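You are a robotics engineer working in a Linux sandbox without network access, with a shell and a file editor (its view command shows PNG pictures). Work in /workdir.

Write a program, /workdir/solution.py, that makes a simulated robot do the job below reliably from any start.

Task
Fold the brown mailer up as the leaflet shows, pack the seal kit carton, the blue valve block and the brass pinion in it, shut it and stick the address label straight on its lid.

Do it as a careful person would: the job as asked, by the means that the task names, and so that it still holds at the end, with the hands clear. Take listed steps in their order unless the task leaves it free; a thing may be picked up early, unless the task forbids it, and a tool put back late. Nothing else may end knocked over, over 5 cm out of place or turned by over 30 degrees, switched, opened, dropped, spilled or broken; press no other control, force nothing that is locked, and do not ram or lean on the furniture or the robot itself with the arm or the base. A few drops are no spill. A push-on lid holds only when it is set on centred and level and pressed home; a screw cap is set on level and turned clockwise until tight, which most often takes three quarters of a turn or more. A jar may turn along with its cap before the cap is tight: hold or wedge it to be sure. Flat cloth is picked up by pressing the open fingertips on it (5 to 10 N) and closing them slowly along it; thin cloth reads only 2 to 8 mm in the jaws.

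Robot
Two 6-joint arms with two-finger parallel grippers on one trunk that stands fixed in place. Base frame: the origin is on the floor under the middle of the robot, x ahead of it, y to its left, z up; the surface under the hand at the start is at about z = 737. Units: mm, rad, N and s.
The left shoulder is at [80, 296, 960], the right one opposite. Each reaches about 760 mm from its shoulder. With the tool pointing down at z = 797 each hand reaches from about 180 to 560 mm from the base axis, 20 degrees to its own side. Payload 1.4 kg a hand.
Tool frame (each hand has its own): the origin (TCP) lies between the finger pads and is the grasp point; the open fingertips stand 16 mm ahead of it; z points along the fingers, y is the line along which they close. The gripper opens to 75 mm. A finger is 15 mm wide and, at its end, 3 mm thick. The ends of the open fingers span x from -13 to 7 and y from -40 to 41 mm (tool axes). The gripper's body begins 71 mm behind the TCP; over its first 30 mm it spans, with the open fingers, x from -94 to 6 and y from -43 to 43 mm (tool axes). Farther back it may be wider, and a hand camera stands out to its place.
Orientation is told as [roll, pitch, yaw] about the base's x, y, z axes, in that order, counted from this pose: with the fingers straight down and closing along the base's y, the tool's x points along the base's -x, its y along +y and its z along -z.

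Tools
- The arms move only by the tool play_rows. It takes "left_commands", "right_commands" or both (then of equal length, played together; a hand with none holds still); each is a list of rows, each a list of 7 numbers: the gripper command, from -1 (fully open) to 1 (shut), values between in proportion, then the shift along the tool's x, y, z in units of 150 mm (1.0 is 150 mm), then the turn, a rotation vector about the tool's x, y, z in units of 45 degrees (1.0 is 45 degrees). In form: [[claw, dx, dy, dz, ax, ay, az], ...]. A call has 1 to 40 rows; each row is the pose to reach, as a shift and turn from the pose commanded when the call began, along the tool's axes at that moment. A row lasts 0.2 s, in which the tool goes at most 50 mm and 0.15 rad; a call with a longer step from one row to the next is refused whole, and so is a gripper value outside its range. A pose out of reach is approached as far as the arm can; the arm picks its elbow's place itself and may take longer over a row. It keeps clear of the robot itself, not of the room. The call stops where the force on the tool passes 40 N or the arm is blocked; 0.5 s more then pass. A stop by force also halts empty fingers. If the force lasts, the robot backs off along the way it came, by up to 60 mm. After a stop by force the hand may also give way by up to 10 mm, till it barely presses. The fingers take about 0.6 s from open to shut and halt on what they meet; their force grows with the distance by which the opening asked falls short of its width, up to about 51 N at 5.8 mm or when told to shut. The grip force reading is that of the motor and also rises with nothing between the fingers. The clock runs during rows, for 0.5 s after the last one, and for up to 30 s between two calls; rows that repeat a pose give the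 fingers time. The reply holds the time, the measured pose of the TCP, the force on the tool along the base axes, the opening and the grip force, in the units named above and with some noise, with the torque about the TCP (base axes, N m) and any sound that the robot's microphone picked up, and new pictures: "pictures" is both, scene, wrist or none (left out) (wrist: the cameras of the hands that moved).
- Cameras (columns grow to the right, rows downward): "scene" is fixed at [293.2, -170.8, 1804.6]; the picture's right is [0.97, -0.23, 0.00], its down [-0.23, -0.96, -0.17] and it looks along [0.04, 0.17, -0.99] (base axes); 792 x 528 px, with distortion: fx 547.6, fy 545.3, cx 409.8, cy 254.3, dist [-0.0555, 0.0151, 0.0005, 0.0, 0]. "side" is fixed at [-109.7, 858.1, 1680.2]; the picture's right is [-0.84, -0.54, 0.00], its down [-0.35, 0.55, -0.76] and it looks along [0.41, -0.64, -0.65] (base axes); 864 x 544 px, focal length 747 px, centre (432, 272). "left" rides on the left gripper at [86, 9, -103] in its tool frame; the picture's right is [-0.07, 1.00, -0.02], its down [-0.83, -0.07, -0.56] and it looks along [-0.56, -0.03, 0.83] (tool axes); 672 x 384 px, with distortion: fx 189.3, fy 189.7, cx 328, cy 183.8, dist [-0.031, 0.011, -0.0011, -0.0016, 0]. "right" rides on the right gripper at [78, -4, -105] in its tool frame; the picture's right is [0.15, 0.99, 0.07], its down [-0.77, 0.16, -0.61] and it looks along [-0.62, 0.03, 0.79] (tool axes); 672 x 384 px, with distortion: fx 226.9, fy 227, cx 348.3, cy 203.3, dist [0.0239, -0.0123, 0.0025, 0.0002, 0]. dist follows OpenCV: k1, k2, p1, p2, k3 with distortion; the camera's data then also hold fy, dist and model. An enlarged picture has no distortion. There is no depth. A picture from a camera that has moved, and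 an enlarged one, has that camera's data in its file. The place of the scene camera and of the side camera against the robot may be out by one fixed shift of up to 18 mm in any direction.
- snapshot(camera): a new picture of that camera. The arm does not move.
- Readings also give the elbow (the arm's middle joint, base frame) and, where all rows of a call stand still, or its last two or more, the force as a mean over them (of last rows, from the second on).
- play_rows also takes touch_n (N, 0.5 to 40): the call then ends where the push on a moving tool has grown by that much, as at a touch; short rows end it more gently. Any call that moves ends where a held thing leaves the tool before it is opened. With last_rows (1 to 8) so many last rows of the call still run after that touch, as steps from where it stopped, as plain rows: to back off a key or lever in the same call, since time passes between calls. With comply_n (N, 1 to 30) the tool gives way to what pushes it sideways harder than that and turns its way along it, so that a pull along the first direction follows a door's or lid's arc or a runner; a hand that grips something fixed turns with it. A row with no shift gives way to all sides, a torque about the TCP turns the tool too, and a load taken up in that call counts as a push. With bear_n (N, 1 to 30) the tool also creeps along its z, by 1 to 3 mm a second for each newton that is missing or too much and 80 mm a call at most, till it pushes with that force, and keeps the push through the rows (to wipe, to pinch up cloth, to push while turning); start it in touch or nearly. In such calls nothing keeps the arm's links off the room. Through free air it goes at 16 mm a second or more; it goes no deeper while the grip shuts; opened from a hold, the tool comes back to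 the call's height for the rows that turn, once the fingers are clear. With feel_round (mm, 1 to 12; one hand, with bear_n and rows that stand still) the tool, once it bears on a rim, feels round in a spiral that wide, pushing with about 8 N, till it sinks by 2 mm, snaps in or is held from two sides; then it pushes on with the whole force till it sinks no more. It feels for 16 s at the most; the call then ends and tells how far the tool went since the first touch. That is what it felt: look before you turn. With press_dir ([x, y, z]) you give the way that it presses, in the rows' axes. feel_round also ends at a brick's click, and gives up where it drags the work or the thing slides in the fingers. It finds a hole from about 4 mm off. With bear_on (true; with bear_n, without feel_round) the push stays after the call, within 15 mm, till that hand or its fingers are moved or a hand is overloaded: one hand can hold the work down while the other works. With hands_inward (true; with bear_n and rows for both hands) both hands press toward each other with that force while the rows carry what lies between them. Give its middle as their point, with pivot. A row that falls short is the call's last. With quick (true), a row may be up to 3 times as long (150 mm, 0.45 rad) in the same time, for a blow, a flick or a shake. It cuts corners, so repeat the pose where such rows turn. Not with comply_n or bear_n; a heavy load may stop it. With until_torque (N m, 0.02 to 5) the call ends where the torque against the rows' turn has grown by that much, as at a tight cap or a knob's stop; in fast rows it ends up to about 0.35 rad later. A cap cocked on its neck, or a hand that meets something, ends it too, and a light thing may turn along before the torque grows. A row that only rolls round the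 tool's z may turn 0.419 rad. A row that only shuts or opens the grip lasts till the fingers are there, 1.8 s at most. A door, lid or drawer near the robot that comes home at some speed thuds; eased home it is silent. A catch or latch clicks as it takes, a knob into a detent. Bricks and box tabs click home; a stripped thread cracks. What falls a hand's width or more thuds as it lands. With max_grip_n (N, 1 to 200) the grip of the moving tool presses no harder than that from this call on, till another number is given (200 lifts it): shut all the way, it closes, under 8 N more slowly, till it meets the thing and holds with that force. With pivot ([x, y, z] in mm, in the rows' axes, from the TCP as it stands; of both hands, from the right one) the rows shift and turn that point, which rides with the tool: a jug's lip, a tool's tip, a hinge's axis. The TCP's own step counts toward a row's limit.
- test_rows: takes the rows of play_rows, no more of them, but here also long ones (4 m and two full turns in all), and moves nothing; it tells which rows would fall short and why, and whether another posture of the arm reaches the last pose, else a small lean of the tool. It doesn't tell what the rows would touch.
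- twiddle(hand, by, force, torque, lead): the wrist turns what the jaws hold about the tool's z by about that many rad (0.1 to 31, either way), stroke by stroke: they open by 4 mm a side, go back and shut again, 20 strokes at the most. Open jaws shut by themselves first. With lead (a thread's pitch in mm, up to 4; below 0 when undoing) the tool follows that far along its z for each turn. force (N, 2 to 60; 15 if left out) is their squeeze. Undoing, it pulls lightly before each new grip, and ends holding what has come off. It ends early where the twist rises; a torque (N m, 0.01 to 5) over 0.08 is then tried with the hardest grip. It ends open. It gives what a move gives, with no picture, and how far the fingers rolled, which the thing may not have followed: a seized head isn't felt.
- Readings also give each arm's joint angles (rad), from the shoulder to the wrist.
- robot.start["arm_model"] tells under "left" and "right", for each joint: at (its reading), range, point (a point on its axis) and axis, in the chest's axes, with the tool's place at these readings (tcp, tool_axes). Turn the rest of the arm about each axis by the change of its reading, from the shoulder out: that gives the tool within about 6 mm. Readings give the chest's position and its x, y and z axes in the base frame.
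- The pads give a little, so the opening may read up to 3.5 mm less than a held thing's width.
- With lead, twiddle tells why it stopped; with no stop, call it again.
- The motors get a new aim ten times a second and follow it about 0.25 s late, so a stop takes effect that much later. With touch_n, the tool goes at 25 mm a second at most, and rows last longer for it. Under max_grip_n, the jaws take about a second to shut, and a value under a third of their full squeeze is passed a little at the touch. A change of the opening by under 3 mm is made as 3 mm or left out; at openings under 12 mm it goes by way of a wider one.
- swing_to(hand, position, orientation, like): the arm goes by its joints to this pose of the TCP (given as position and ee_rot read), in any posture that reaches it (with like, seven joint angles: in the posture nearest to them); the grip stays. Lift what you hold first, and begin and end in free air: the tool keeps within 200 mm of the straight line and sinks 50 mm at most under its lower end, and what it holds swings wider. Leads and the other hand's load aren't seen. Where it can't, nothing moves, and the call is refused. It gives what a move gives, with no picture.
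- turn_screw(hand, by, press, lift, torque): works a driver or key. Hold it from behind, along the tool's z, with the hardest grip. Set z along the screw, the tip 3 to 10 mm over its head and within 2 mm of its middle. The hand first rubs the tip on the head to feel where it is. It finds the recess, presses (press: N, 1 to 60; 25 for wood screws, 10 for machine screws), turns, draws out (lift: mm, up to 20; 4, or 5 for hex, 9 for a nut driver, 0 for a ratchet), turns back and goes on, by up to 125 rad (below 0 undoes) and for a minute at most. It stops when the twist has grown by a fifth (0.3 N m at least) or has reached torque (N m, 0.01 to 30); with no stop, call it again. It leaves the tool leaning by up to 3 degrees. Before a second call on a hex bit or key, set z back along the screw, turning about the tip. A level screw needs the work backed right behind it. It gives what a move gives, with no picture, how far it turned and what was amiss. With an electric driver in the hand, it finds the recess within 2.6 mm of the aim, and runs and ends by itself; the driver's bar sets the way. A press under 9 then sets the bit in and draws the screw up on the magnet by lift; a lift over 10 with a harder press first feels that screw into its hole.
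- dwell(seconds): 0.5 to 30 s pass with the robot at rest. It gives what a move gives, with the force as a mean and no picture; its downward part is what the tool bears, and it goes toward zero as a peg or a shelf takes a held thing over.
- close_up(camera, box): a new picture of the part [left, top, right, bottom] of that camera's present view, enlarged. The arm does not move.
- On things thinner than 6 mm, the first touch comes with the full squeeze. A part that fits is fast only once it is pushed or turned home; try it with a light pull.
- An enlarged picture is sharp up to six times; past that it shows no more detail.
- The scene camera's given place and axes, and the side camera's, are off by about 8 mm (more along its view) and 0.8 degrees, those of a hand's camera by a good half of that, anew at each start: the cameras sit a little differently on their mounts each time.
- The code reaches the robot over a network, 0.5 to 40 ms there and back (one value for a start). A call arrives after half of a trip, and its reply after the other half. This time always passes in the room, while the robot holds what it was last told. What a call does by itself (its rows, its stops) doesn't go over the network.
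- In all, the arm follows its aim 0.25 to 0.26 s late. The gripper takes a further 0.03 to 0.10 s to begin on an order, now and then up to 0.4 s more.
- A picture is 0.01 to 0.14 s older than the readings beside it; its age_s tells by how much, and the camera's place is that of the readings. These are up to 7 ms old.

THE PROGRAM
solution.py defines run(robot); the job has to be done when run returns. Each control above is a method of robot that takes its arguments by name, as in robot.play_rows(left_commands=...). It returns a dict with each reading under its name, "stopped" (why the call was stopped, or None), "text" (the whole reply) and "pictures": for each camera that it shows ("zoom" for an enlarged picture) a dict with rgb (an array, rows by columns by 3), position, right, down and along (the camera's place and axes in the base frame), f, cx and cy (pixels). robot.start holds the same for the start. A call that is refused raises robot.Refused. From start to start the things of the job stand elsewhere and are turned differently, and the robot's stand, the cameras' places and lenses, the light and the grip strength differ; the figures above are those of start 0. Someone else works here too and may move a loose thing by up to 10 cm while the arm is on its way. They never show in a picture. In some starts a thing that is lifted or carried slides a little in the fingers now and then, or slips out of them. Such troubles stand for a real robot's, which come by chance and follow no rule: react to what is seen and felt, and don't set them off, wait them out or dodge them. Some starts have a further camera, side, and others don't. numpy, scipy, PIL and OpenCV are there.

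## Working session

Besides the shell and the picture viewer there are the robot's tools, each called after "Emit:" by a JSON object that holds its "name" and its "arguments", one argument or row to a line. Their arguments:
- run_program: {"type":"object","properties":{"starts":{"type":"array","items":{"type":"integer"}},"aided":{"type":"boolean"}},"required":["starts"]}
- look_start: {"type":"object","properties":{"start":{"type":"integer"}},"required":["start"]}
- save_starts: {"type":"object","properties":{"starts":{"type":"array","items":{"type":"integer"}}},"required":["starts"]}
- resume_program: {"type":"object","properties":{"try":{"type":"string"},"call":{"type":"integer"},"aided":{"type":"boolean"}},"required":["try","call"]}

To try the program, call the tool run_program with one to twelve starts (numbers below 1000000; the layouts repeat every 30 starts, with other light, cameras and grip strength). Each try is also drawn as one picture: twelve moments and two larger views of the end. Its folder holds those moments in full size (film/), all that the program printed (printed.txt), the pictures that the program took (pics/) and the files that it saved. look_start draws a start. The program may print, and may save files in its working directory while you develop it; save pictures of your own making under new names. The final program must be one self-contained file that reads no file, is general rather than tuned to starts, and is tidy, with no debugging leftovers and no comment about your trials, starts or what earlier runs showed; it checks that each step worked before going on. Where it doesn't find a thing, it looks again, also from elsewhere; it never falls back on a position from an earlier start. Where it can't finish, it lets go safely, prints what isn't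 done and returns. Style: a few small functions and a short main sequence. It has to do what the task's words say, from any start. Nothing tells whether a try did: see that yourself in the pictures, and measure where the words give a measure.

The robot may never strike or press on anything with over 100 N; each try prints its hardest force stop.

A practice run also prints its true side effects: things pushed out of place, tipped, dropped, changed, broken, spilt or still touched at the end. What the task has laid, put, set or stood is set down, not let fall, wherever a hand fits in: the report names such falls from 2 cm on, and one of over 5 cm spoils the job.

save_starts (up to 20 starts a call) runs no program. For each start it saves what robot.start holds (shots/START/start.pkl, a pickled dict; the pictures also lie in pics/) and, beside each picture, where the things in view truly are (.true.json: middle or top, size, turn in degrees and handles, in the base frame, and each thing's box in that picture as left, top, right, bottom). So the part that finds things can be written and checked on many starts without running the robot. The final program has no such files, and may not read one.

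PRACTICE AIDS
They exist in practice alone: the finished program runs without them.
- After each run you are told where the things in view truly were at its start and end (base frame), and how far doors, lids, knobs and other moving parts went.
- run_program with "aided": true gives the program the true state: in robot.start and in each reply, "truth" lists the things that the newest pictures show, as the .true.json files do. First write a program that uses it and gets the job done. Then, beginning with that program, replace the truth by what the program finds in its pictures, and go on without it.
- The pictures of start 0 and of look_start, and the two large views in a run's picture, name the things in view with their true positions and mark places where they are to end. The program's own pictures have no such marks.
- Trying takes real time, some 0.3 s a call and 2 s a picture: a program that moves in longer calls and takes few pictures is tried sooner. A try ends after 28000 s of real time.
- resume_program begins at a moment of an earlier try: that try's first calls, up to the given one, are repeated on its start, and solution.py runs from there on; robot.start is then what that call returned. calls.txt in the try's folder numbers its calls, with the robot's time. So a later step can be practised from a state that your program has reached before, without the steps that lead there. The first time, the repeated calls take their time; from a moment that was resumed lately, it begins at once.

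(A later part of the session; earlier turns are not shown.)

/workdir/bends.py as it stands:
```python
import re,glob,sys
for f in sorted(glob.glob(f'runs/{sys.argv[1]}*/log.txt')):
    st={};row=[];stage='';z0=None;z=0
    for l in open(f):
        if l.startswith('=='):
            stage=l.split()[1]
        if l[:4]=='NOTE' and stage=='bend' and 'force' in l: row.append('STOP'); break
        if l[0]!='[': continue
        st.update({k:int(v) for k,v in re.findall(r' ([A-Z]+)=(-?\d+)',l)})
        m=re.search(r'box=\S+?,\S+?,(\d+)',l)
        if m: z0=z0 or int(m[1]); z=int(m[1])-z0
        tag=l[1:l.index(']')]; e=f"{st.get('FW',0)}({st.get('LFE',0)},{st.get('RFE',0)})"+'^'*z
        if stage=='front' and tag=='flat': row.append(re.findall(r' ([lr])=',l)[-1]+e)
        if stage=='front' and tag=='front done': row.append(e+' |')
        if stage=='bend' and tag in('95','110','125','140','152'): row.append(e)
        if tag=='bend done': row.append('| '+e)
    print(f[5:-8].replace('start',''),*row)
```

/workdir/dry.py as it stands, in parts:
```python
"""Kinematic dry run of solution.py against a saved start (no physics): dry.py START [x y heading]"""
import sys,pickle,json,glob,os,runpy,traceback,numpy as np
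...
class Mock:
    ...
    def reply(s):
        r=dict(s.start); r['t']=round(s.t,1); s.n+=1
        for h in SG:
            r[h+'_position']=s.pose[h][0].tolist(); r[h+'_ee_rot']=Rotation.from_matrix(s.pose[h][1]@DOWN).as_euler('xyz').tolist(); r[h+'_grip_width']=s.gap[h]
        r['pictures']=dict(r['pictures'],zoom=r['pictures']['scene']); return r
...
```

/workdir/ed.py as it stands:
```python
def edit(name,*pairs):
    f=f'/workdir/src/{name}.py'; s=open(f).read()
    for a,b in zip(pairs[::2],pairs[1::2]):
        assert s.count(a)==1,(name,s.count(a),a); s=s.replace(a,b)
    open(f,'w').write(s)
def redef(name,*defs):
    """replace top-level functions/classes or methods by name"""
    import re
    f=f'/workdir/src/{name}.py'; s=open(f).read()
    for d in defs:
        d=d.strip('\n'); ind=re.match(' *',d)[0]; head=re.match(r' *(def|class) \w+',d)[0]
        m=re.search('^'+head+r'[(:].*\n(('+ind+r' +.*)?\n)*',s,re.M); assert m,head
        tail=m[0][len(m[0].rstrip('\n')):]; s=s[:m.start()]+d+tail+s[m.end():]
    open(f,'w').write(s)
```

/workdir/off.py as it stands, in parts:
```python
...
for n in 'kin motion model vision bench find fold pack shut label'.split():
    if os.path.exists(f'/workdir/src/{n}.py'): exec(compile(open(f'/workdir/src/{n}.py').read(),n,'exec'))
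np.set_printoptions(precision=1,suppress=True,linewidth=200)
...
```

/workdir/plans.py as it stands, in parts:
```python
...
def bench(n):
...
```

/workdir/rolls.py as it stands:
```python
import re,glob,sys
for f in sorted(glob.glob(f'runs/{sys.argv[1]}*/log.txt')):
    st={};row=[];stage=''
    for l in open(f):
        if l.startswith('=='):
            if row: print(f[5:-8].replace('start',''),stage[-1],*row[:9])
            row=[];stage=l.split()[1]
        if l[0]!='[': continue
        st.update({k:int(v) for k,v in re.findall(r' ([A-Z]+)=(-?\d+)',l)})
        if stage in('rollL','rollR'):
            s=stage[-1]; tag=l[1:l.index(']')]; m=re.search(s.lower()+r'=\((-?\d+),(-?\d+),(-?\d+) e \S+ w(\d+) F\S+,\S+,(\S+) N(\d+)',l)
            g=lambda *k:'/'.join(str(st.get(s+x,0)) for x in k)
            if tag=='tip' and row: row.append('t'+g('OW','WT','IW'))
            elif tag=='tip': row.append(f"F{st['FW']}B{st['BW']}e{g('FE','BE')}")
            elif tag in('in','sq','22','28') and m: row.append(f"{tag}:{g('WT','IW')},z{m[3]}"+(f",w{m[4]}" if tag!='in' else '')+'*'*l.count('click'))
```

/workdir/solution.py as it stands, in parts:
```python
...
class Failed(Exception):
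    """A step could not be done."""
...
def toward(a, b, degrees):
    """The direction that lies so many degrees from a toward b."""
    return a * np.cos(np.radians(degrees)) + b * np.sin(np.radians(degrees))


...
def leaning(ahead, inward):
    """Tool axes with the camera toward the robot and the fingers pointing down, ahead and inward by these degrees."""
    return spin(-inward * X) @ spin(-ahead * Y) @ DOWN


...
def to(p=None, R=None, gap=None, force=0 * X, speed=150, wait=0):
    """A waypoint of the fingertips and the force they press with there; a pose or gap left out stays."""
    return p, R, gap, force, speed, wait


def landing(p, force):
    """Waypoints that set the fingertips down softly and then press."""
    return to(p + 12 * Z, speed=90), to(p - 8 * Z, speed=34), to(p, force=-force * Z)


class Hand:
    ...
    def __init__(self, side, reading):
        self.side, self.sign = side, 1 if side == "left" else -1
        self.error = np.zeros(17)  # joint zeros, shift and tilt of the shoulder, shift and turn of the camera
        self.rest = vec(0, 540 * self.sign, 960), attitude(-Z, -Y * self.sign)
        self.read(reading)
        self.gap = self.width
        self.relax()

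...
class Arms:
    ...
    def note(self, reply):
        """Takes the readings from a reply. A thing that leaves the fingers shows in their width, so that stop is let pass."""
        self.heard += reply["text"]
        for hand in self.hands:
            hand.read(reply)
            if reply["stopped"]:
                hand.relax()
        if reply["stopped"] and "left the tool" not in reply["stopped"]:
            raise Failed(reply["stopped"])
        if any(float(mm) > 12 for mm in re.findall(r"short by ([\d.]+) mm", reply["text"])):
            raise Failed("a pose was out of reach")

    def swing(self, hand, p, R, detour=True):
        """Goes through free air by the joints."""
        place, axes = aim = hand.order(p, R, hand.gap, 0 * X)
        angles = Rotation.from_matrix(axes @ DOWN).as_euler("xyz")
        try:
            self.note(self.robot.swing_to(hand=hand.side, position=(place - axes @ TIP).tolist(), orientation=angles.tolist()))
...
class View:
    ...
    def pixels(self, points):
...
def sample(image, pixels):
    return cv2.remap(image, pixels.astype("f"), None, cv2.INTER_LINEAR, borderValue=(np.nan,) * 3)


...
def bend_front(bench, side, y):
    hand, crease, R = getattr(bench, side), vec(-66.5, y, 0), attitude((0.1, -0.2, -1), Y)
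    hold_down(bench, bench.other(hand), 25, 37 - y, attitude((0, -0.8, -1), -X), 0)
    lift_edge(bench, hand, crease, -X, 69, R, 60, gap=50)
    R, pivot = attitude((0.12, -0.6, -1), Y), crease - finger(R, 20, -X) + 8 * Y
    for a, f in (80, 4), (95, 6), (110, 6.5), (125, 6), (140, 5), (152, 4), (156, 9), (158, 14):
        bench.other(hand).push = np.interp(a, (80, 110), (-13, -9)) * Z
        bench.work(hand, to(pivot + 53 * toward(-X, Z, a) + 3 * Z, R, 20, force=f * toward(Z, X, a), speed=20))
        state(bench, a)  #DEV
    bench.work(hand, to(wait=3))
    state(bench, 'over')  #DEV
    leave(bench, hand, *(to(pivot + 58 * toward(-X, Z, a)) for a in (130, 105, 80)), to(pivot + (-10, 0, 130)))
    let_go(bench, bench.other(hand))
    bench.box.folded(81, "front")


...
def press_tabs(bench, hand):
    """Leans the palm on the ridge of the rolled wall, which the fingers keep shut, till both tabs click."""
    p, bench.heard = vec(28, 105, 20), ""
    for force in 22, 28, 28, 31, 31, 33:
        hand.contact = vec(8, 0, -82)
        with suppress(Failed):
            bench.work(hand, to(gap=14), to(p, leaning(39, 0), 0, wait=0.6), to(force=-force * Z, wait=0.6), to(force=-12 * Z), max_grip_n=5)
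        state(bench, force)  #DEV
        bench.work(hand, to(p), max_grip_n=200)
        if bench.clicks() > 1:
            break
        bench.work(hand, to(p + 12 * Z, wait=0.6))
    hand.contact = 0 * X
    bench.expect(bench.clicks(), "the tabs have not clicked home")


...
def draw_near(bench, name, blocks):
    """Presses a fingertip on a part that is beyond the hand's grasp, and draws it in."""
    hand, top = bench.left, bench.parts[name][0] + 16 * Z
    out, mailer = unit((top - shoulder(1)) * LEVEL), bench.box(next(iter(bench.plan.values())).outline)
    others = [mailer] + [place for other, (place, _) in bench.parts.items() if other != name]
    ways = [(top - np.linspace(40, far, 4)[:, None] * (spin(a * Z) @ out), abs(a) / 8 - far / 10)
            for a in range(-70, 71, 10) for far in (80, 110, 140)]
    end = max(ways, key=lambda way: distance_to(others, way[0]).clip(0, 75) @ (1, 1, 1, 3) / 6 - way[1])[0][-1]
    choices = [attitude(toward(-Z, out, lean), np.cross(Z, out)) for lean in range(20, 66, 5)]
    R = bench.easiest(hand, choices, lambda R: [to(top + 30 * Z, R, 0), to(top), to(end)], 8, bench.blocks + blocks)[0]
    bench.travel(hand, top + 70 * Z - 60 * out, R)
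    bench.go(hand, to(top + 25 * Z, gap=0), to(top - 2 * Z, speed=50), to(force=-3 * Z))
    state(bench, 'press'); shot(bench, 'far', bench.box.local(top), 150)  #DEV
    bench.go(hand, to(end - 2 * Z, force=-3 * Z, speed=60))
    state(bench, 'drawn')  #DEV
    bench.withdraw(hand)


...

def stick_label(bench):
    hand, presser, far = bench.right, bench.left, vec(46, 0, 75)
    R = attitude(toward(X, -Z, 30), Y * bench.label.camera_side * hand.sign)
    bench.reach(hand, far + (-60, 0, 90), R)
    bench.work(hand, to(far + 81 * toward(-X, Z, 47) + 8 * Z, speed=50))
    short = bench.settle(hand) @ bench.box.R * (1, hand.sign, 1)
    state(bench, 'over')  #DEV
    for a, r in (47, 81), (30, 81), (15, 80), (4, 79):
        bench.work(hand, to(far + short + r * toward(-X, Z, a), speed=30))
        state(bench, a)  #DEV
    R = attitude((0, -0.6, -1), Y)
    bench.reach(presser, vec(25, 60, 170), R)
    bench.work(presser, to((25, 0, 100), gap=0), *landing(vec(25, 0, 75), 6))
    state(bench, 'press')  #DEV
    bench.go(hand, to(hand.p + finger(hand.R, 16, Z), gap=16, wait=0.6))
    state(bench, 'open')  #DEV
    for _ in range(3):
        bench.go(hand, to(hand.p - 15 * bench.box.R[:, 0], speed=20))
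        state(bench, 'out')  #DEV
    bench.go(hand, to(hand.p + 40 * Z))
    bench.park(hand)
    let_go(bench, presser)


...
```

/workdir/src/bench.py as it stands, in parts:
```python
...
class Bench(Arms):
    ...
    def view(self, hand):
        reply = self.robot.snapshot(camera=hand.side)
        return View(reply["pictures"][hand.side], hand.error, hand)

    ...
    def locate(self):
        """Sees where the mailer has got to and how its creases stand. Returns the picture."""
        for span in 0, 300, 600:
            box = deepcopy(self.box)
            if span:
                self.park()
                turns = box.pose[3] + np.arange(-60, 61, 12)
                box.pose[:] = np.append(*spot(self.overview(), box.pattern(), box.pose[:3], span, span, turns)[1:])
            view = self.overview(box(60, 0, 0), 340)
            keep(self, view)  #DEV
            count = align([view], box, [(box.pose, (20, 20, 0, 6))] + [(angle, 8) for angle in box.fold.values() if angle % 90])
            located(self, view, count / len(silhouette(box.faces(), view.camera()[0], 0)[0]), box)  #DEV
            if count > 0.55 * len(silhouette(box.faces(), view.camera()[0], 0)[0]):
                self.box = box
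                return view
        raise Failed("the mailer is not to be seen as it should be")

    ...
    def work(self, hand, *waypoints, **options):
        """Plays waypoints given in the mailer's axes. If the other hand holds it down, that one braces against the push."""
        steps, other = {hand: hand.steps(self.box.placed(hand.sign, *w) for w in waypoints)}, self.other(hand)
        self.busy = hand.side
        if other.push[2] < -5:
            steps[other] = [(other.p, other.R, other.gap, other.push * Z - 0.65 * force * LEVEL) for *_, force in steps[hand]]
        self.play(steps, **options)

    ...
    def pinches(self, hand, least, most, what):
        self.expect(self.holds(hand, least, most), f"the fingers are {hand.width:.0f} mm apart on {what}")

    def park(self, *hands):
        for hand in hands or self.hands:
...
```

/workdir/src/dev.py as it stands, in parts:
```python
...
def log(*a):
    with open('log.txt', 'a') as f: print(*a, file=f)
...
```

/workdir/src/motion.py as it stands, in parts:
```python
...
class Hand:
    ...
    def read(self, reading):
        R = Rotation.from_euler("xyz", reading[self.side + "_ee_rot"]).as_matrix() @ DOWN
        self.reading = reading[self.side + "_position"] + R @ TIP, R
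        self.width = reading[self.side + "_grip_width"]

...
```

View /workdir/pics/m.png

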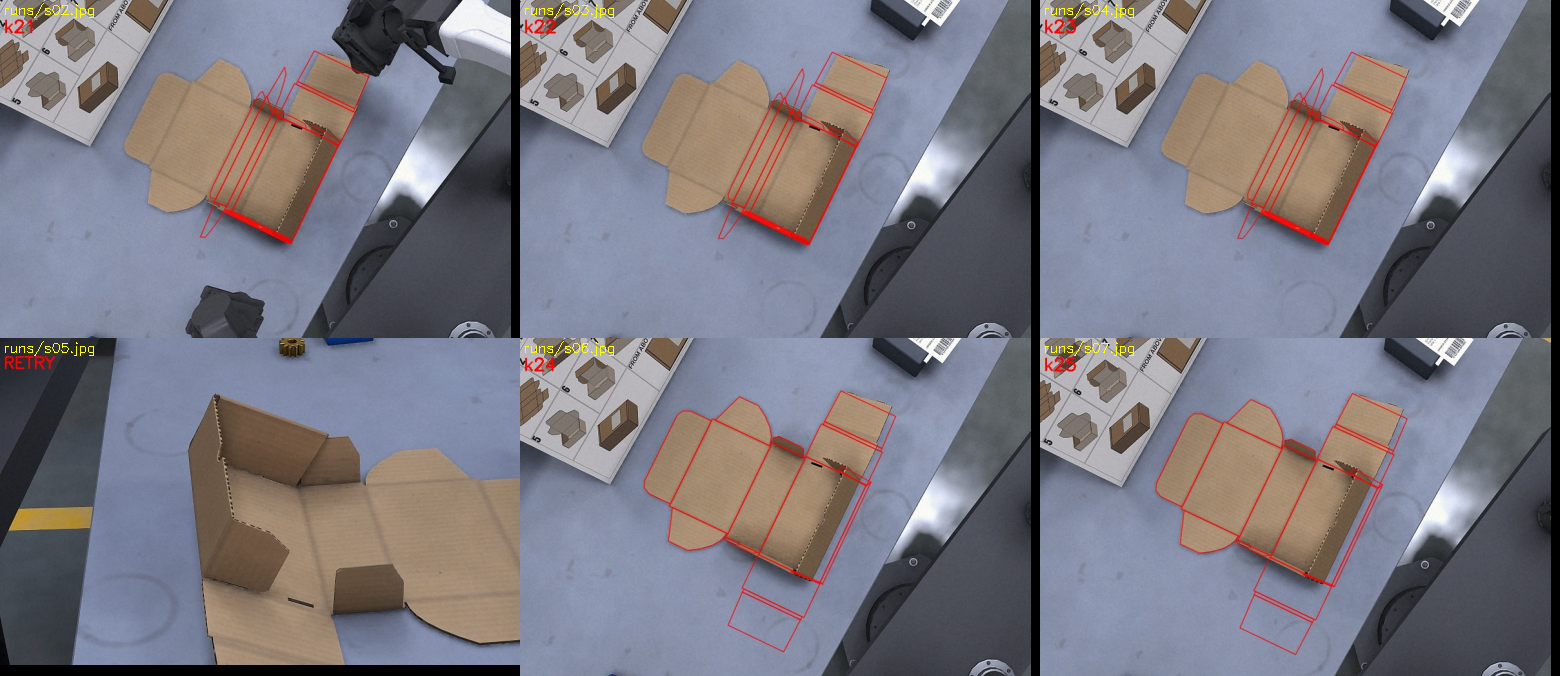

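```bash
cd /workdir && ./lg 086_start38 bend earL 190; ./lg 086_start38 rollL rollR 190; grep plan runs/086_start38/log.txt; python3 bends.py 086; python3 rolls.py 086
```

```text
#### 086_start38
== bend call 137
 loc k7 0.89 [385. 183. 9.] err [0.7 0.1 -0.2] F=8
[hold] 232 l=(25,-3,0 e 0,-2,3 w0 F0.2,0.6,-17.7 N18)
[edge] 238 l=(21,-4,0 e 4,-1,3 w0 F-4.0,0.7,-17.6 N16) r=(-104,-41,0 e -6,-1,-1 w50 F5.3,-0.5,-2.4 N7)
[lift] 240 r=(-83,-41,44 e 10,-1,13 w50 F5.1,-1.6,-0.8 N11) FW=47
[80] 242 l=(25,-3,1 e -0,-2,2 w0 F-2.3,-0.1,-13.3 N12) r=(-59,-42,57 e -7,-8,-1 w20 F2.7,-1.4,2.6 N9) box=381,186,741,11,0 FW=78
[95] 243 r=(-43,-44,60 e -9,-6,-3 w20 F3.8,-1.8,1.2 N8) FW=93
[110] 244 r=(-29,-46,59 e -10,-4,-5 w20 F4.1,-1.0,-1.7 N7) FW=104
[125] 246 r=(-20,-45,57 e -6,-5,-9 w20 F4.1,-0.2,-5.0 N11) FW=114 ROW=-2
[140] 247 r=(-8,-47,46 e -8,-3,-8 w20 F1.9,-0.4,-4.7 N7) box=383,185,741,12,0 FW=130 RFE=0 ROW=0
[152] 249 r=(-9,-48,40 e -1,-2,-12 w19 F2.1,0.9,-6.9 N9) FW=133
[156] 249 r=(-7,-49,39 e -1,-1,-14 w19 F3.6,0.9,-12.4 N13) FW=135
[158] 250 r=(-4,-50,37 e -3,-0,-13 w19 F4.7,0.4,-16.7 N17) FW=138 LFE=-6 RFE=-5
[over] 254 r=(-8,-47,40 e 1,-3,-17 w21 F1.5,1.6,-5.3 N4) FW=135 LFE=-2 RFE=-1
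 loc k8 0.89 [391. 182. 13.] err [0.5 0.2 -0.1] F=78
 stray 0
== earL call 158
#### 086_start38
== rollL call 234
 loc k19 0.92 [351. 159. 4.] err [0.5 0.8 -0.8] F=78 LFE=89 LBE=88 RFE=85 RBE=88
[wall] 412 r=(-71,-59,47 e -1,-1,-1 w3 F0.0,0.1,-0.5 N2) box=341,162,741,3,0 FW=84
[shift] 414 r=(-71,-59,47 e -4,-4,-3 w3 F-0.5,-0.2,-0.3 N4) box=351,145,742,-5,1
 loc k20 0.94 [358. 140. -5.] err [0.2 1.1 -0.5] F=79 LFE=90 LBE=87 RFE=85 RBE=88
[pinch] 425 l=(104,105,41 e 1,1,-1 w2 F0,0.2,-6.5 N6) r=(-39,-227,161 e 0,-3,-1 w30 F0.0,-0.1,-0.3 N3) box=350,143,741,-5,0 FW=79 LBE=88
[46] 428 l=(64,104,53 e 2,2,3 w2 F0.1,0.7,-4.4 N8) BW=45
[pinch] 433 r=(68,-106,56 e -2,-0,-0 w2 F-0.8,-0.8,-6.1 N14)
[ahead] 434 
[91] 440 l=(-41,231,159 e 1,-1,1 w30 F-0.5,0.2,0.9 N3) r=(35,-108,43 e -7,2,-4 w2 F-1.5,-0.1,-5.9 N7) box=346,144,741,-7,0 BW=91
[tip] 441 r=(34,-112,42 e -7,1,-3 w2 F-1.6,0.5,-6.4 N5) box=346,143,751,-7,5 ROW=5
[edge] 446 l=(1,226,9 e -1,9,-2 w50 F-0.5,-5.0,-3.8 N10) r=(31,-109,42 e -3,-1,-3 w2 F-1.2,4.3,-6.4 N4) box=343,144,751,-6,5 LOW=-8 LWT=-2
[lift] 448 l=(-6,202,80 e 6,2,2 w50 F0.5,-4.2,0.3 N6) r=(31,-112,41 e -3,2,-2 w2 F-1.0,3.2,-6.6 N7) box=340,140,750,-5,5 LBE=86 LIW=13 LOW=10 LWT=14
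[tip] 449 l=(-6,193,82 e 6,11,0 w50 F0.3,-2.4,0.1 N3) r=(33,-110,42 e -5,3,-4 w2 F-1.5,-0.5,-6.1 N8) box=340,141,741,-5,0 LIW=11 LOW=24 LWT=12 ROW=1
[level] 454 l=(9,51,81 e 1,7,-3 w0 F0.7,1.0,-3.7 N4) LBE=90 LFE=98 LIW=24 LOW=90 LWT=66
[in] 460 l=(40,93,43 e -15,4,-21 w29 F12.3,0.9,-23.0 N21) box=348,144,741,-9,0 LFE=91 LIW=105 LWT=45 RBE=85
[sq] 461 l=(28,102,48 e -0,3,2 w15 F-2.9,0.7,4.0 N4) r=(32,-107,43 e -4,1,-4 w2 F-0.8,-0.1,-6.6 N7) box=341,145,743,-6,1 LIW=118 LWT=50 RBE=88
[in] 463 l=(31,95,30 e -6,2,-8 w28 F3.4,0.7,-9.6 N4) box=343,145,741,-7,0 LIW=111 LWT=48 RBE=86
[sq] 464 l=(24,106,34 e 4,-1,2 w8 F1.0,-0.2,-0.5 N5) box=338,145,743,-5,1 LIW=124 LWT=56 RBE=89
[22] 468 l=(28,104,19 e -0,1,1 w9 F1.7,0.7,-9.2 N12) r=(30,-106,42 e -2,0,-3 w3 F-0.4,-0.2,-6.8 N6) box=341,146,741,-7,0 LIW=120 LWT=60 RBE=87
[28] 474 r=(30,-105,42 e -2,-2,-3 w3 F-0.5,-0.4,-6.6 N6) box=339,147,741,-6,0 LIW=113 LWT=67
[28] 480 l=(29,107,18 e -1,-2,2 w9 F0.2,0.6,-6.4 N9)
[31] 486 LIW=109 LWT=71
[31] 492 box=336,148,741,-6,0 LIW=107 LWT=73
[33] 498 l=(25,106,15 e 3,-1,5 w10 F0.9,0.4,-6.2 N10) r=(29,-103,41 e -1,-3,-3 w3 F-0.4,-0.8,-6.2 N5) box=332,149,741,-5,0 LIW=96 LWT=85 heard: click, click
 loc k21 0.88 [340. 144. -5.] err [1.1 -0.4 -0.2] F=87 B=87 L=-1 RFE=85 RBE=88
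 stray 0
== rollR call 283
plan (390,180,10) 15a 15a 15 15 (350,120,0) -5 (350,160,5) 7 (360,140,-5) -4a (430,40,5) 12 8 8 8 6 8 38
086_0 l0(0,0) 6(8,0) | 101(8,0) 115(8,0) 128(1,0) 135(-1,0) 139(-7,-7) | 84(-5,-10)
086_18 l0(0,0) 6(8,0) | 102(8,0) 113(8,0) 128(1,0) 136(-2,-2) 141(-13,-12) | 86(-16,-17)
086_19 r2(0,0) 7(0,8) | 100(0,8) 110(0,8) 125(0,1) 135(0,1) 138(-5,-4) | 84(-11,-5)
086_20 l2(0,0) 7(8,0) | 102(8,0) 114(8,0) 128(1,0) 136(-1,-2) 140(-12,-10) | 86(-13,-16)
086_22 l0(0,0) 6(8,0) | 103(8,0) 115(8,0) 128(1,0) 136(-2,-3) 142(-15,-13) | 86(-15,-18)
086_23 l0(0,0) 6(8,0) | 100(8,0) 111(8,0) 125(1,0) 135(-1,0) 139(-8,-8) | 84(-5,-11)
086_25 r0(0,0) 6(0,8) | 102(0,8) 115(0,8) 130(0,0) 137(-4,-3) 142(-13,-15) | 86(-18,-16)
086_26 r1(0,0) 7(0,8) | 102(0,8) 115(0,8) 128(0,1) 136(-2,-1) 140(-9,-9) | 85(-12,-7)
086_27 r0(0,0) 6(0,8) | 104(0,8) 117(0,8) 129(0,0) 136(-3,-2) 141(-12,-13) | 86(-18,-16)
086_28 r2(0,0) 7(0,8) | 100(0,8) 110(0,8)^ 124(0,1)^ 135(0,1)^ 137(-5,-4)^ | 84(-10,-4)^
086_29 l0(0,0) 6(8,0) | 103(8,0) 115(8,0) 131(0,0) 138(-4,-4) 143(-17,-16) | 88(-24,-24)
086_38 r2(0,0) 8(0,8) | 93(0,8) 104(0,8) 114(0,8) 130(0,0) 133(0,0) | 78(-2,4)
086_0 L F84B90e89/88 t26/12/11 in:98/62,z26 sq:69/111,z29,w9 22:81/99,z27,w9**
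086_0 R F88B90e88/90 t26/11/10 in:98/62,z25 sq:75/105,z27,w8 22:79/101,z24,w9 28:91/90,z16,w9**
086_18 L F84B90e88/88 t24/13/12 in:94/67,z26 sq:70/110,z29,w9 22:80/100,z28,w9**
086_18 R F87B90e88/90 t26/11/10 in:100/60,z27 sq:74/106,z31,w9 22:80/100,z29,w9**
086_19 L F84B88e87/87 t24/12/12 in:86/77,z22 sq:70/110,z24,w8 22:76/104,z20,w9 28:78/102,z21,w9
086_19 R F87B90e86/86 t27/11/10 in:99/60,z27 sq:76/105,z30,w8 22:87/93,z14,w10**
086_20 L F84B88e87/88 t25/12/11 in:99/60,z26 sq:76/104,z29,w9 22:81/99,z16,w10**
086_20 R F88B88e89/90 t23/12/11 in:99/59,z28 sq:75/106,z34,w9 22:80/100,z27,w9**
086_22 L F84B88e88/87 t24/12/11 in:88/74,z25 sq:70/110,z27,w9 22:82/99,z17,w10**
086_22 R F88B88e86/90 t26/11/10 in:100/60,z26 sq:74/107,z28,w8 22:88/92,z17,w9**
086_23 L F84B88e88/87 t24/14/13 in:93/68,z26 sq:70/110,z29,w9 22:80/100,z26,w9**
086_23 R F87B88e89/89 t24/12/11 in:99/62,z27 sq:72/108,z30,w8 22:85/96,z17,w9**
086_26 L F83B88e89/88 t24/12/13 in:99/61,z25 sq:77/103,z29,w9 22:80/100,z27,w9**
086_26 R F87B88e89/90 t26/12/11 in:99/60,z27 sq:71/109,z29,w8 22:73/107,z24,w9 28:83/97,z16,w9**
086_27 L F84B88e88/88 t22/12/11 in:98/60,z29 sq:73/107,z33,w9 22:80/100,z30,w9**
086_27 R F87B88e88/86 t26/11/10 in:99/58,z30 sq:73/107,z34,w9 22:80/100,z30,w9**
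086_28 L F82B88e88/87 t23/13/12 in:89/73,z25 sq:70/110,z28,w9 22:82/98,z19,w10**
086_28 R F88B90e86/90 t24/12/11 in:99/60,z27 sq:78/93,z33,w16 in:78/93,z16 sq:76/105,z18,w8 22:80/100,z19,w9**
086_29 L F84B90e88/87 t24/12/11 in:98/63,z28 sq:71/110,z31,w9 22:80/100,z27,w9**
086_29 R F88B90e90/91 t26/11/10 in:99/61,z25 sq:71/109,z27,w8 22:87/93,z17,w10**
086_38 L F79B91e89/88 t24/12/11 in:45/105,z43 sq:50/118,z48,w15 in:48/111,z30 sq:56/124,z34,w8 22:60/120,z19,w9 28:67/113,z18,w9
086_38 R F87B86e87/87 t23/14/12 in:99/61,z27 sq:68/112,z30,w8 22:71/109,z17,w9 28:82/99,z19,w9**
```

```bash
cd /workdir && grep -B6 -A8 RETRY runs/086_start26/log.txt | cut -c1-220; grep -h -A1 '^\[press\].*' runs/0{75,80,86}*/log.txt | grep -B1 drawn | cut -c1-200 | head -40
```

```text
  block 0.81 n1 [696.  48.] 28 err [ 0.  -1.3] 1
[press] 153 l=(167,241,18 e 0,3,-4 w0 F1.8,1.0,-4.6 N9)
[drawn] 156 l=(84,329,3 e -2,24,11 w0 F-1.8,1.9,-1.1 N9)
  block 0.80 n1 [698.  49.] 28 err [ 0.  -1.3] 1
[press] 168 l=(168,243,18 e 1,2,-4 w0 F2.1,1.0,-4.6 N6) block=168,246,8,-123,0
NOTE 5 12 stopped in row 5 (left hand): the force on the tool passed its limit at 40 N (the readings are from after the stop); the commanded pose is now the mea
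RETRY Failed('stopped in row 5 (left hand): the force on the tool passed its limit at 40 N (the readings are from after the stop); the c lay_out:1593 clear_parts:1323 set_aside:1307 draw_near:1285
[exc] 169 l=(149,267,10 e 0,0,0 w0 F0.0,0.0,0.0 N7) r=(-146,-613,220 e 0,0,0 w75 F0.0,0.0,0.0 N1)

[press] 181 l=(168,241,17 e -0,4,-3 w0 F1.7,0.8,-4.3 N14)
[drawn] 184 l=(84,332,2 e -2,23,12 w0 F-2.2,1.7,-0.5 N5)
  block 0.80 n1 [698.  50.] 28 err [-0.5 -0.8] 2
[press] 197 l=(167,245,17 e 1,1,-3 w0 F1.8,0.8,-4.3 N15)
[drawn] 200 l=(83,332,2 e -2,23,12 w0 F-1.8,1.9,-0.8 N5) block=163,256,8,-125,0
  block 0.80 n1 [698.  60.] 28 err [-0.4 -0.8] 3
[press] 142 l=(266,270,14 e 3,2,-0 w0 F1.4,0.6,-3.9 N5)
[drawn] 145 l=(135,274,15 e -6,-0,-1 w0 F-1.9,-0.2,-0.9 N5) carton=140,282,8,-77,0
--
[press] 96 l=(265,208,13 e 4,3,1 w0 F0.4,0.6,-3.3 N4) r=(-410,-721,218 e -1,1,-1 w75 F-0.4,0.4,-0.6 N1)
[drawn] 99 l=(140,255,12 e -3,3,2 w0 F-0.8,-0.1,-1.5 N4) carton=146,259,8,82,0
--
[press] 115 l=(405,233,15 e 3,1,-1 w0 F1.7,0.3,-4.2 N6)
[drawn] 118 l=(272,247,14 e -4,-0,-0 w0 F-2.1,0.0,-0.9 N5) block=278,252,8,154,0
--
[press] 137 l=(171,237,18 e -0,3,-4 w0 F3.0,1.2,-4.8 N5)
[drawn] 140 l=(86,328,3 e -1,23,11 w0 F-1.9,1.9,-1.0 N9) block=167,244,8,-123,0
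--
[press] 153 l=(167,241,18 e 0,3,-4 w0 F1.8,1.0,-4.6 N9)
[drawn] 156 l=(84,329,3 e -2,24,11 w0 F-1.8,1.9,-1.1 N9)
--
[press] 181 l=(168,241,17 e -0,4,-3 w0 F1.7,0.8,-4.3 N14)
[drawn] 184 l=(84,332,2 e -2,23,12 w0 F-2.2,1.7,-0.5 N5)
--
[press] 197 l=(167,245,17 e 1,1,-3 w0 F1.8,0.8,-4.3 N15)
[drawn] 200 l=(83,332,2 e -2,23,12 w0 F-1.8,1.9,-0.8 N5) block=163,256,8,-125,0
--
[press] 212 l=(162,253,17 e 1,2,-3 w0 F2.1,1.0,-4.5 N15)
[drawn] 215 l=(77,341,2 e -2,23,12 w0 F-1.9,1.7,-0.8 N5) block=158,262,8,-127,0
--
[press] 227 l=(158,260,18 e 1,1,-4 w0 F1.6,0.7,-4.4 N6)
[drawn] 230 l=(60,345,17 e -8,7,-3 w0 F-2.0,0.0,-1.9 N6) block=62,345,8,-128,0
--
[press] 100 l=(266,209,15 e 2,2,-1 w0 F0.7,0.6,-4.0 N7) r=(-410,-724,216 e -1,3,0 w75 F-0.2,0.4,0.1 N1)
[drawn] 103 l=(143,256,14 e -7,4,0 w0 F-1.2,-0.3,-1.6 N5) carton=149,259,8,82,0
```

```bash
cd /workdir && for d in runs/086*; do echo $d $(sed -n '/^== bend/,/^== earL/p' $d/log.txt | grep -E '^\[(152|158|over)\]' | sed -E 's/box=[^ ]* //; s/[lr]=\(2[0-9],[^)]*\) //; s/ [0-9]+ / /; s/ e [^ ]* w[0-9]*//; s/ N[0-9]*//; s/ [LR](FE|OW)=[-0-9]*//g') $(sed -n '/^== bend/,/^== earL/p' $d/log.txt | grep loc | tail -n 1 | sed 's/.*F=/F=/'); done
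```

```text
runs/086_start0 [152] r=(-11,-44,41 F3.7,2.4,-9.2) FW=139 [158] r=(-6,-45,33 F6.6,2.3,-17.0) FW=147 [over] r=(-8,-42,37 F1.9,2.4,-6.0) F=84
runs/086_start18 [152] r=(-7,-44,42 F3.7,2.4,-10.8) FW=141 [158] r=(-2,-45,35 F6.2,1.8,-18.2) FW=149 [over] r=(-3,-43,36 F1.4,1.4,-5.8) F=86
runs/086_start19 [152] r=(-8,-83,42 F3.9,1.9,-8.3) FW=138 [158] r=(-4,-84,34 F7.3,1.5,-15.8) FW=147 [over] r=(-4,-81,37 F1.4,1.0,-4.0) F=81
runs/086_start20 [152] r=(-9,-44,41 F4.0,3.2,-10.8) FW=140 [158] r=(-4,-45,33 F7.0,2.6,-17.6) FW=149 [over] r=(-5,-43,36 F1.8,2.1,-6.2) F=85
runs/086_start22 [152] l=(-8,83,41 F4.4,-1.7,-11.1) FW=142 [158] l=(-3,84,34 F7.5,-1.3,-18.6) FW=149 [over] l=(-4,81,35 F1.9,-1.0,-6.3) F=81
runs/086_start23 [152] r=(-12,-44,39 F3.8,2.2,-9.0) FW=139 [158] r=(-8,-45,32 F6.7,1.9,-17.0) FW=147 [over] r=(-9,-43,35 F1.9,1.7,-5.7) F=84
runs/086_start25 [152] r=(-9,-45,41 F3.4,1.2,-10.0) FW=142 [158] r=(-4,-46,34 F6.6,1.0,-18.4) FW=149 [over] r=(-4,-44,35 F1.6,0.8,-6.0) F=86
runs/086_start26 [152] r=(-8,-44,43 F3.4,1.7,-9.1) FW=140 [158] r=(-3,-45,34 F6.1,1.4,-16.6) FW=148 [over] r=(-4,-42,37 F1.6,1.1,-5.2) F=82
runs/086_start27 [152] r=(-8,-82,41 F5.0,2.2,-11.2) FW=141 [158] r=(-4,-83,33 F8.2,1.7,-17.9) FW=149 [over] r=(-4,-80,35 F2.3,1.2,-6.3) F=81
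runs/086_start28 [152] r=(-6,-45,44 F2.7,1.3,-8.1) FW=137 [158] r=(0,-46,36 F5.2,0.6,-15.8) FW=146 [over] r=(-2,-43,38 F0.7,0.9,-3.9) F=84
runs/086_start29 [152] r=(-8,-46,41 F3.5,2.3,-10.8) FW=143 [158] r=(-3,-47,34 F6.2,1.4,-18.6) FW=150 [over] r=(-4,-45,33 F1.1,0.9,-4.9) FW=152 F=85
runs/086_start38 [152] r=(-9,-48,40 F2.1,0.9,-6.9) FW=133 [158] r=(-4,-50,37 F4.7,0.4,-16.7) FW=138 [over] r=(-8,-47,40 F1.5,1.6,-5.3) FW=135 F=78
```

```bash
cd /workdir && ./lg 086_start38 rollR carton 230 | tail -n 9;  ./lg 086_start38 label rub 200; ./sm 080 170 | grep -v VERDICT; ./sm 086 170 | grep -v VERDICT
```

```text
[level] 540 r=(7,-56,73 e 3,-2,5 w0 F-0.2,-0.2,-0.9 N4) RBE=89 RFE=90 ROW=82 RWT=91
[in] 545 r=(26,-96,27 e -1,-1,-5 w26 F1.2,0.0,-5.2 N4) RIW=61 ROW=90 RWT=99
[sq] 547 r=(26,-104,30 e 2,-1,4 w8 F0.2,-0.7,1.4 N3) RIW=112 RWT=68
NOTE 11 14 stopped in row 11 (right hand): the force on the tool passed its limit at 63 N (the readings are from after the stop); the commanded pose is now the m
[22] 550 l=(29,106,22 e 0,0,0 w10 F0.0,0.0,0.0 N1) r=(27,-105,17 e 0,0,0 w9 F0.0,0.0,0.0 N3) box=425,45,741,5,0 RIW=109 RWT=71
[28] 556 l=(26,104,21 e 2,2,1 w10 F0.5,0.7,0.1 N1) r=(25,-109,19 e 3,4,1 w9 F2.2,0.4,-12.8 N15) box=423,42,741,5,0 RIW=99 RWT=82 heard: click, click
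 loc k24 0.90 [428. 40. 5.] err [-4.5 -0. -0.7] F=92 B=87 L=2
 stray 0
== carton call 310
#### 086_start38
== label call 427
 loc k39 0.93 [429. 37. 9.] err [-2.1 -0.3 -0.4]
 label 0.74 n1 [639. -51.] -17 err [-4.1 -0.1] -1
 label 1.00 n0 [639. -51.] -16 err [-3.7 -0.6] 0
 feeder 1.383428
grip ((35, -1), np.float64(7.141421924090935))
[start] 740 l=(-341,567,215 e -1,-1,2 w26 F-0.1,0.0,1.0 N1) r=(159,-105,75 e 3,1,-1 w24 F0.6,-0.3,-0.5 N9)
[peeled] 750 r=(168,-107,164 e -2,1,6 w0 F-1.0,0.5,1.0 N6) label=190,-121,142,-116,44
 feeder 0.45473054
 loc k40 0.65 [429. 37. 9.] err [-2.2 -0.2 -0.5]
[over] 754 r=(-9,-1,143 e 1,-0,-2 w0 F0.9,-0.1,-0.7 N3) label=4,0,132,-91,39
[47] 754 r=(-8,1,137 e 1,-2,-3 w0 F1.4,-0.1,-0.9 N3) label=5,1,126,-91,38
[30] 756 r=(-21,-1,119 e -1,-0,-4 w0 F0.5,-0.1,-0.2 N5) label=-7,-3,106,-91,39
[15] 757 r=(-29,-0,97 e -1,-1,-2 w0 F0.6,0,0.0 N2) label=-9,-2,94,-91,24
[4] 758 r=(-31,-0,81 e -0,-1,-1 w0 F0.4,-0.2,0 N3) label=-9,-2,86,-91,12
[press] 763 l=(27,1,78 e -2,-1,-3 w0 F0.6,-0.6,-7.4 N8) label=-9,-2,86,-91,16
[open] 764 l=(25,-0,79 e 0,0,-4 w0 F0.9,-0.5,-7.6 N7) r=(-30,-3,81 e 2,2,6 w16 F-0.5,0.2,0.4 N1) box=421,39,741,9,0 block=-5,49,10,-179,0 label=-12,-2,82,-90,10
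[out] 766 r=(-42,-2,84 e -0,1,3 w16 F-1.1,0.1,0.8 N3) label=-12,-2,80,-90,9
[out] 767 r=(-56,-1,85 e -1,0,2 w16 F-1.5,0.0,1.0 N2) label=-13,-2,74,-90,1
[out] 768 r=(-71,-0,86 e -2,-1,1 w16 F-1.2,0,1.2 N2)
 loc k41 0.93 [428. 36. 10.] err [-2.2 0.3 -0.1]
 stray 0
== rub call 457
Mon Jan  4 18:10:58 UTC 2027
# runs/080_start66: == survey call 0, drags 0, lifts 0, presses 0
NOTE 1 1 right hand : row 1 (row 1: the arm would meet the robot's body; short by 18.0 mm and 0.0 rad)
RETRY Failed('a pose was out of reach') survey:837 nudge_feeder:1487 travel:668
NOTE 9 9 left hand : row 9 (row 9: joint 4 at its end (1 is at the shoulder); short by 4.0 mm and 0.0 rad)
NOTE 1 1 right hand : row 1 (row 1: the arm would meet the robot's body; short by 18.0 mm and 0.0 rad)
RETRY Failed('a pose was out of reach') survey:837 nudge_feeder:1487 travel:668
NOTE 9 9 left hand : row 9 (row 9: joint 4 at its end (1 is at the shoulder); short by 5.0 mm and 0.0 rad)
NOTE 1 1 right hand : row 1 (row 1: the arm would meet the robot's body; short by 18.0 mm and 0.0 rad)
EXC Failed('a pose was out of reach') survey:837 nudge_feeder:1487 travel:668
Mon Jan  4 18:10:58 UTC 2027
# runs/086_start0: == end call 482, drags 1, lifts 6, presses 2
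# runs/086_start18: == end call 511, drags 5, lifts 6, presses 2
# runs/086_start19: == end call 543, drags 5, lifts 6, presses 2
# runs/086_start20: == end call 576, drags 3, lifts 6, presses 2
# runs/086_start22: == end call 458, drags 2, lifts 6, presses 2
# runs/086_start23: == end call 484, drags 2, lifts 6, presses 2
# runs/086_start25: == rollL call 263, drags 2, lifts 5, presses 1
RETRY Failed('the mailer is not to be seen as it should be') carry_out:1608 check_folds:632 locate:628
RETRY Failed('the mailer is not to be seen as it should be') carry_out:1602 locate:628
EXC Failed('the mailer is not to be seen as it should be') carry_out:1602 locate:628
# runs/086_start26: == end call 549, drags 2, lifts 6, presses 2
NOTE 5 12 stopped in row 5 (left hand): the force on the tool passed its limit at 40 N (the readings are from after the stop); the commanded pose is now the mea
RETRY Failed('stopped in row 5 (left hand): the force on the tool passed its limit at 40 N (the readings are from after the stop); the c lay_out:1593 clear_parts:1323 set
# runs/086_start27: == end call 501, drags 4, lifts 6, presses 2
# runs/086_start28: == end call 525, drags 3, lifts 6, presses 3
# runs/086_start29: == end call 478, drags 2, lifts 6, presses 2
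# runs/086_start38: == end call 467, drags 1, lifts 6, presses 3
NOTE 11 14 stopped in row 11 (right hand): the force on the tool passed its limit at 63 N (the readings are from after the stop); the commanded pose is now the m
```

```bash
cd /workdir && cat > labs.py <<'E'
import sys,re,glob,numpy as np
np.set_printoptions(precision=0,suppress=True,linewidth=200)
for pre in sys.argv[1:]:
  for d in sorted(glob.glob(f'runs/{pre}*')):
    try: t=open(d+'/log.txt').read()
    except: continue
    if '== label' not in t or 'VERDICT' not in t: continue
    s=t[t.index('== label'):]
    v=lambda x:np.array([float(a) for a in re.findall(r'-?[\d.]+',x)])
    g=re.search(r'grip \(\((\d+), (-?1)',s); e=re.search(r'label 1.00.*err (\[.*\])',s)
    o=re.search(r'\[over\].* r=\(([-\d,]+) .*label=([-\d,]+)',s); h,l=v(o[1]),v(o[2])
    le=re.findall(r'loc .*err (\[.*?\])',s)[1]
    f=re.search(r'\[4\].* r=\(([-\d,]+) .*label=([-\d,]+)',s)
    V=re.search(r'VERDICT label (\[.*?\]) (\S+)',s); p=re.search('pale (.*)',s)
    print(d[5:].replace('start',''),g[1],g[2],'ferr',v(e[1]),'depth %.0f'%(48-np.linalg.norm((l[:3]-h)[[0,2]])),'dy',l[1]-h[1],'yaw',l[3],'tilt',l[4],'loc',v(le)[:2],'at4',v(f[1])[:2],v(f[2])[:2],'end',v(V[1])[:2],V[2][:4],'pale',p and p[1])
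E
python3 labs.py 074 075 08
```

```text
Traceback (most recent call last):
  File "/workdir/labs.py", line 15, in <module>
    print(d[5:].replace('start',''),g[1],g[2],'ferr',v(e[1]),'depth %.0f'%(48-np.linalg.norm((l[:3]-h)[[0,2]])),'dy',l[1]-h[1],'yaw',l[3],'tilt',l[4],'loc',v(le)[:2],'at4',v(f[1])[:2],v(f[2])[:2],'end',v(V[1])[:2],V[2][:4],'pale',p and p[1])
                                    ~^^^
TypeError: 'NoneType' object is not subscriptable
```

```bash
cd /workdir && sed -i "s/    print(d\[5:\]/    if g: print(d[5:]/" labs.py && python3 labs.py 07 08
```

```text
Traceback (most recent call last):
  File "/workdir/labs.py", line 11, in <module>
    o=re.search(r'\[over\].* r=\(([-\d,]+) .*label=([-\d,]+)',s); h,l=v(o[1]),v(o[2])
                                                                        ~^^^
TypeError: 'NoneType' object is not subscriptable
```

```bash
cd /workdir && sed -i "s/    s=t\[t.index('== label'):\]/&\n    if 'grip ((' not in s or not re.search(r'.over.*label=',s): continue/" labs.py && python3 labs.py 07 08
```

```text
086_0 55 -1 ferr [2. 2.] depth 15 dy -3.0 yaw -90.0 tilt 39.0 loc [0. 1.] at4 [-32.  -0.] [ 3. -6.] end [ 1. -4.] 0.0 pale [ 1.  -4.5] [65. 98.] 0.0
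086_18 45 -1 ferr [1. 4.] depth 19 dy -2.0 yaw -90.0 tilt 38.0 loc [-0. -1.] at4 [-31.   0.] [ 2. -3.] end [-2. -3.] 0.0 pale [-1. -4.] [64. 94.] 0.0
086_19 45 1 ferr [1. 5.] depth 17 dy -6.0 yaw -90.0 tilt 39.0 loc [-0.  1.] at4 [-31.  -2.] [  3. -10.] end [ 2. -9.] 0.0 pale [ 0.5 -8. ] [64. 97.] 0.0
086_20 45 1 ferr [1. 4.] depth 18 dy 1.0 yaw -90.0 tilt 39.0 loc [ 1. -0.] at4 [-32.   0.] [ 1. -0.] end [-0. -1.] -1.0 pale [0. 0.] [64. 96.] 0.0
086_22 45 -1 ferr [2. 3.] depth 18 dy -1.0 yaw -90.0 tilt 38.0 loc [-0.  1.] at4 [-30.  -0.] [ 2. -2.] end [ 1. -1.] 0.0 pale [-0. -1.] [96. 64.] 0.0
086_23 45 -1 ferr [-3.  2.] depth 17 dy 1.0 yaw -89.0 tilt 39.0 loc [-0. -0.] at4 [-30.   1.] [ 3. -0.] end [ 1. -0.] 0.0 pale [ 0.7 -0.4] [64. 96.] -0.9
086_26 45 -1 ferr [4. 3.] depth 18 dy -3.0 yaw -90.0 tilt 39.0 loc [1. 0.] at4 [-31.  -2.] [ 2. -6.] end [ 0. -5.] 1.0 pale [ 0.5 -6. ] [64. 95.] 0.0
086_27 45 1 ferr [-2.  2.] depth 18 dy -2.0 yaw -88.0 tilt 39.0 loc [-0. -0.] at4 [-32.  -2.] [ 1. -6.] end [-2. -7.] 1.0 pale [-2.  -6.5] [63. 96.] 0.0
086_28 55 -1 ferr [-3.  3.] depth 21 dy -3.0 yaw -89.0 tilt 38.0 loc [-0.  1.] at4 [-31.  -2.] [-1. -6.] end [-3. -5.] 0.0 pale [-3.  -4.5] [65. 96.] 0.0
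086_29 45 -1 ferr [2. 3.] depth 13 dy -4.0 yaw -92.0 tilt 38.0 loc [0. 1.] at4 [-30.   0.] [ 6. -3.] end [ 5. -2.] -1.0 pale [ 4.7 -3. ] [65. 97.] -1.3
086_38 35 -1 ferr [-4. -1.] depth 31 dy 1.0 yaw -91.0 tilt 39.0 loc [-2. -0.] at4 [-31.  -0.] [-9. -2.] end [-14.  -1.] 0.0 pale [-14.   -1.5] [94. 63.] 0.0
```

```bash
cd /workdir && cat > mkfinal <<'E'
#!/usr/bin/env python3
import re,os
os.chdir('/workdir')
s='"""Folds the mailer, packs the three parts in it, shuts it and sticks the address label on its lid."""\n'
s+=''.join(open(f'src/{n}.py').read() for n in 'kin motion model vision bench find fold pack shut label main'.split())
s=''.join(l.replace('#FINAL ','') for l in s.splitlines(True) if not l.rstrip().endswith('#DEV'))
open('solution.py','w').write(s); open('final.py','w').write(s); compile(s,'solution.py','exec')
assert not re.search(r'(?<![.\w])(log|state|shot|keep|save|spotted|located)\(',s)
print(len(s.splitlines()),'lines; longest',max(map(len,s.splitlines()))); os.system('date')
E
chmod +x mkfinal
cat > /tmp/e.py <<'E'
exec(open('/workdir/ed.py').read())
edit('motion',"""        self.gap = self.width
""","""        self.gap, self.pinching = self.width, False
""",
'''        """Takes the readings from a reply. A thing that leaves the fingers shows in their width, so that stop is let pass."""
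''','''        """Takes the readings from a reply. Whether a thing has left the fingers is judged by their width."""
''',
"""            raise Failed("a pose was out of reach")
""","""            raise Failed("a pose was out of reach")
        for hand in self.hands:
            if hand.pinching and (hand.gap or hand.width < 0.8):
                hand.pinching = False
                if not hand.gap:
                    raise Failed("the card has slipped out of the fingers")
""")
edit('bench',"""mm apart on {what}")
""","""mm apart on {what}")
        hand.pinching = True
""",
"for span in 0, 300, 600:","for span, share in (0, 0.55), (300, 0.55), (600, 0.42):",
"if count > 0.55 *","if count > share *")
edit('fold',"""    bench.work(hand, to(wait=3))
""","""    bench.work(hand, to(force=2 * toward(Z, X, 158), wait=3))
""",
"""            bench.work(hand, to(gap=14), to(p, leaning(39, 0), 0, wait=0.6), to(force=-force * Z, wait=0.6), to(force=-12 * Z), max_grip_n=5)
""","""            bench.work(hand, to(gap=14), to(p, leaning(39, 0), 0, wait=0.6), *(to(force=-f * Z) for f in (2, 4, 7, 11, 16)),
                       to(force=-force * Z, wait=0.6), to(force=-12 * Z), max_grip_n=5)
""")
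edit('pack',"to(top), to(end)], 8,","to(top), to(end)], 22,",
"to(top + 25 * Z, gap=0), to(top - 2 * Z, speed=50), to(force=-3 * Z))","to(top + 25 * Z, gap=0), *landing(top, 5))",
"to(end - 2 * Z, force=-3 * Z, speed=60)","to(end - 2 * Z, force=-5 * Z, speed=60)")
edit('label',"""def stick_label(bench):
""",'''def pale_patch(bench, view, field):
    """The points of a field over the lid where no brown card shows."""
    brown = sample(view.brown, view.pixels(bench.box(field)))
    return field[ndimage.binary_opening(brown < np.percentile(brown, 85) - 0.25, iterations=3)]


def stick_label(bench):
''')
E
sed -n '/^class Rehearsal/,$p' src/bench.py | head -3
```

```text
class Rehearsal(Bench):
    """Goes through a step in thought only, and notes the hands' poses from where the mailer lies at first."""
```

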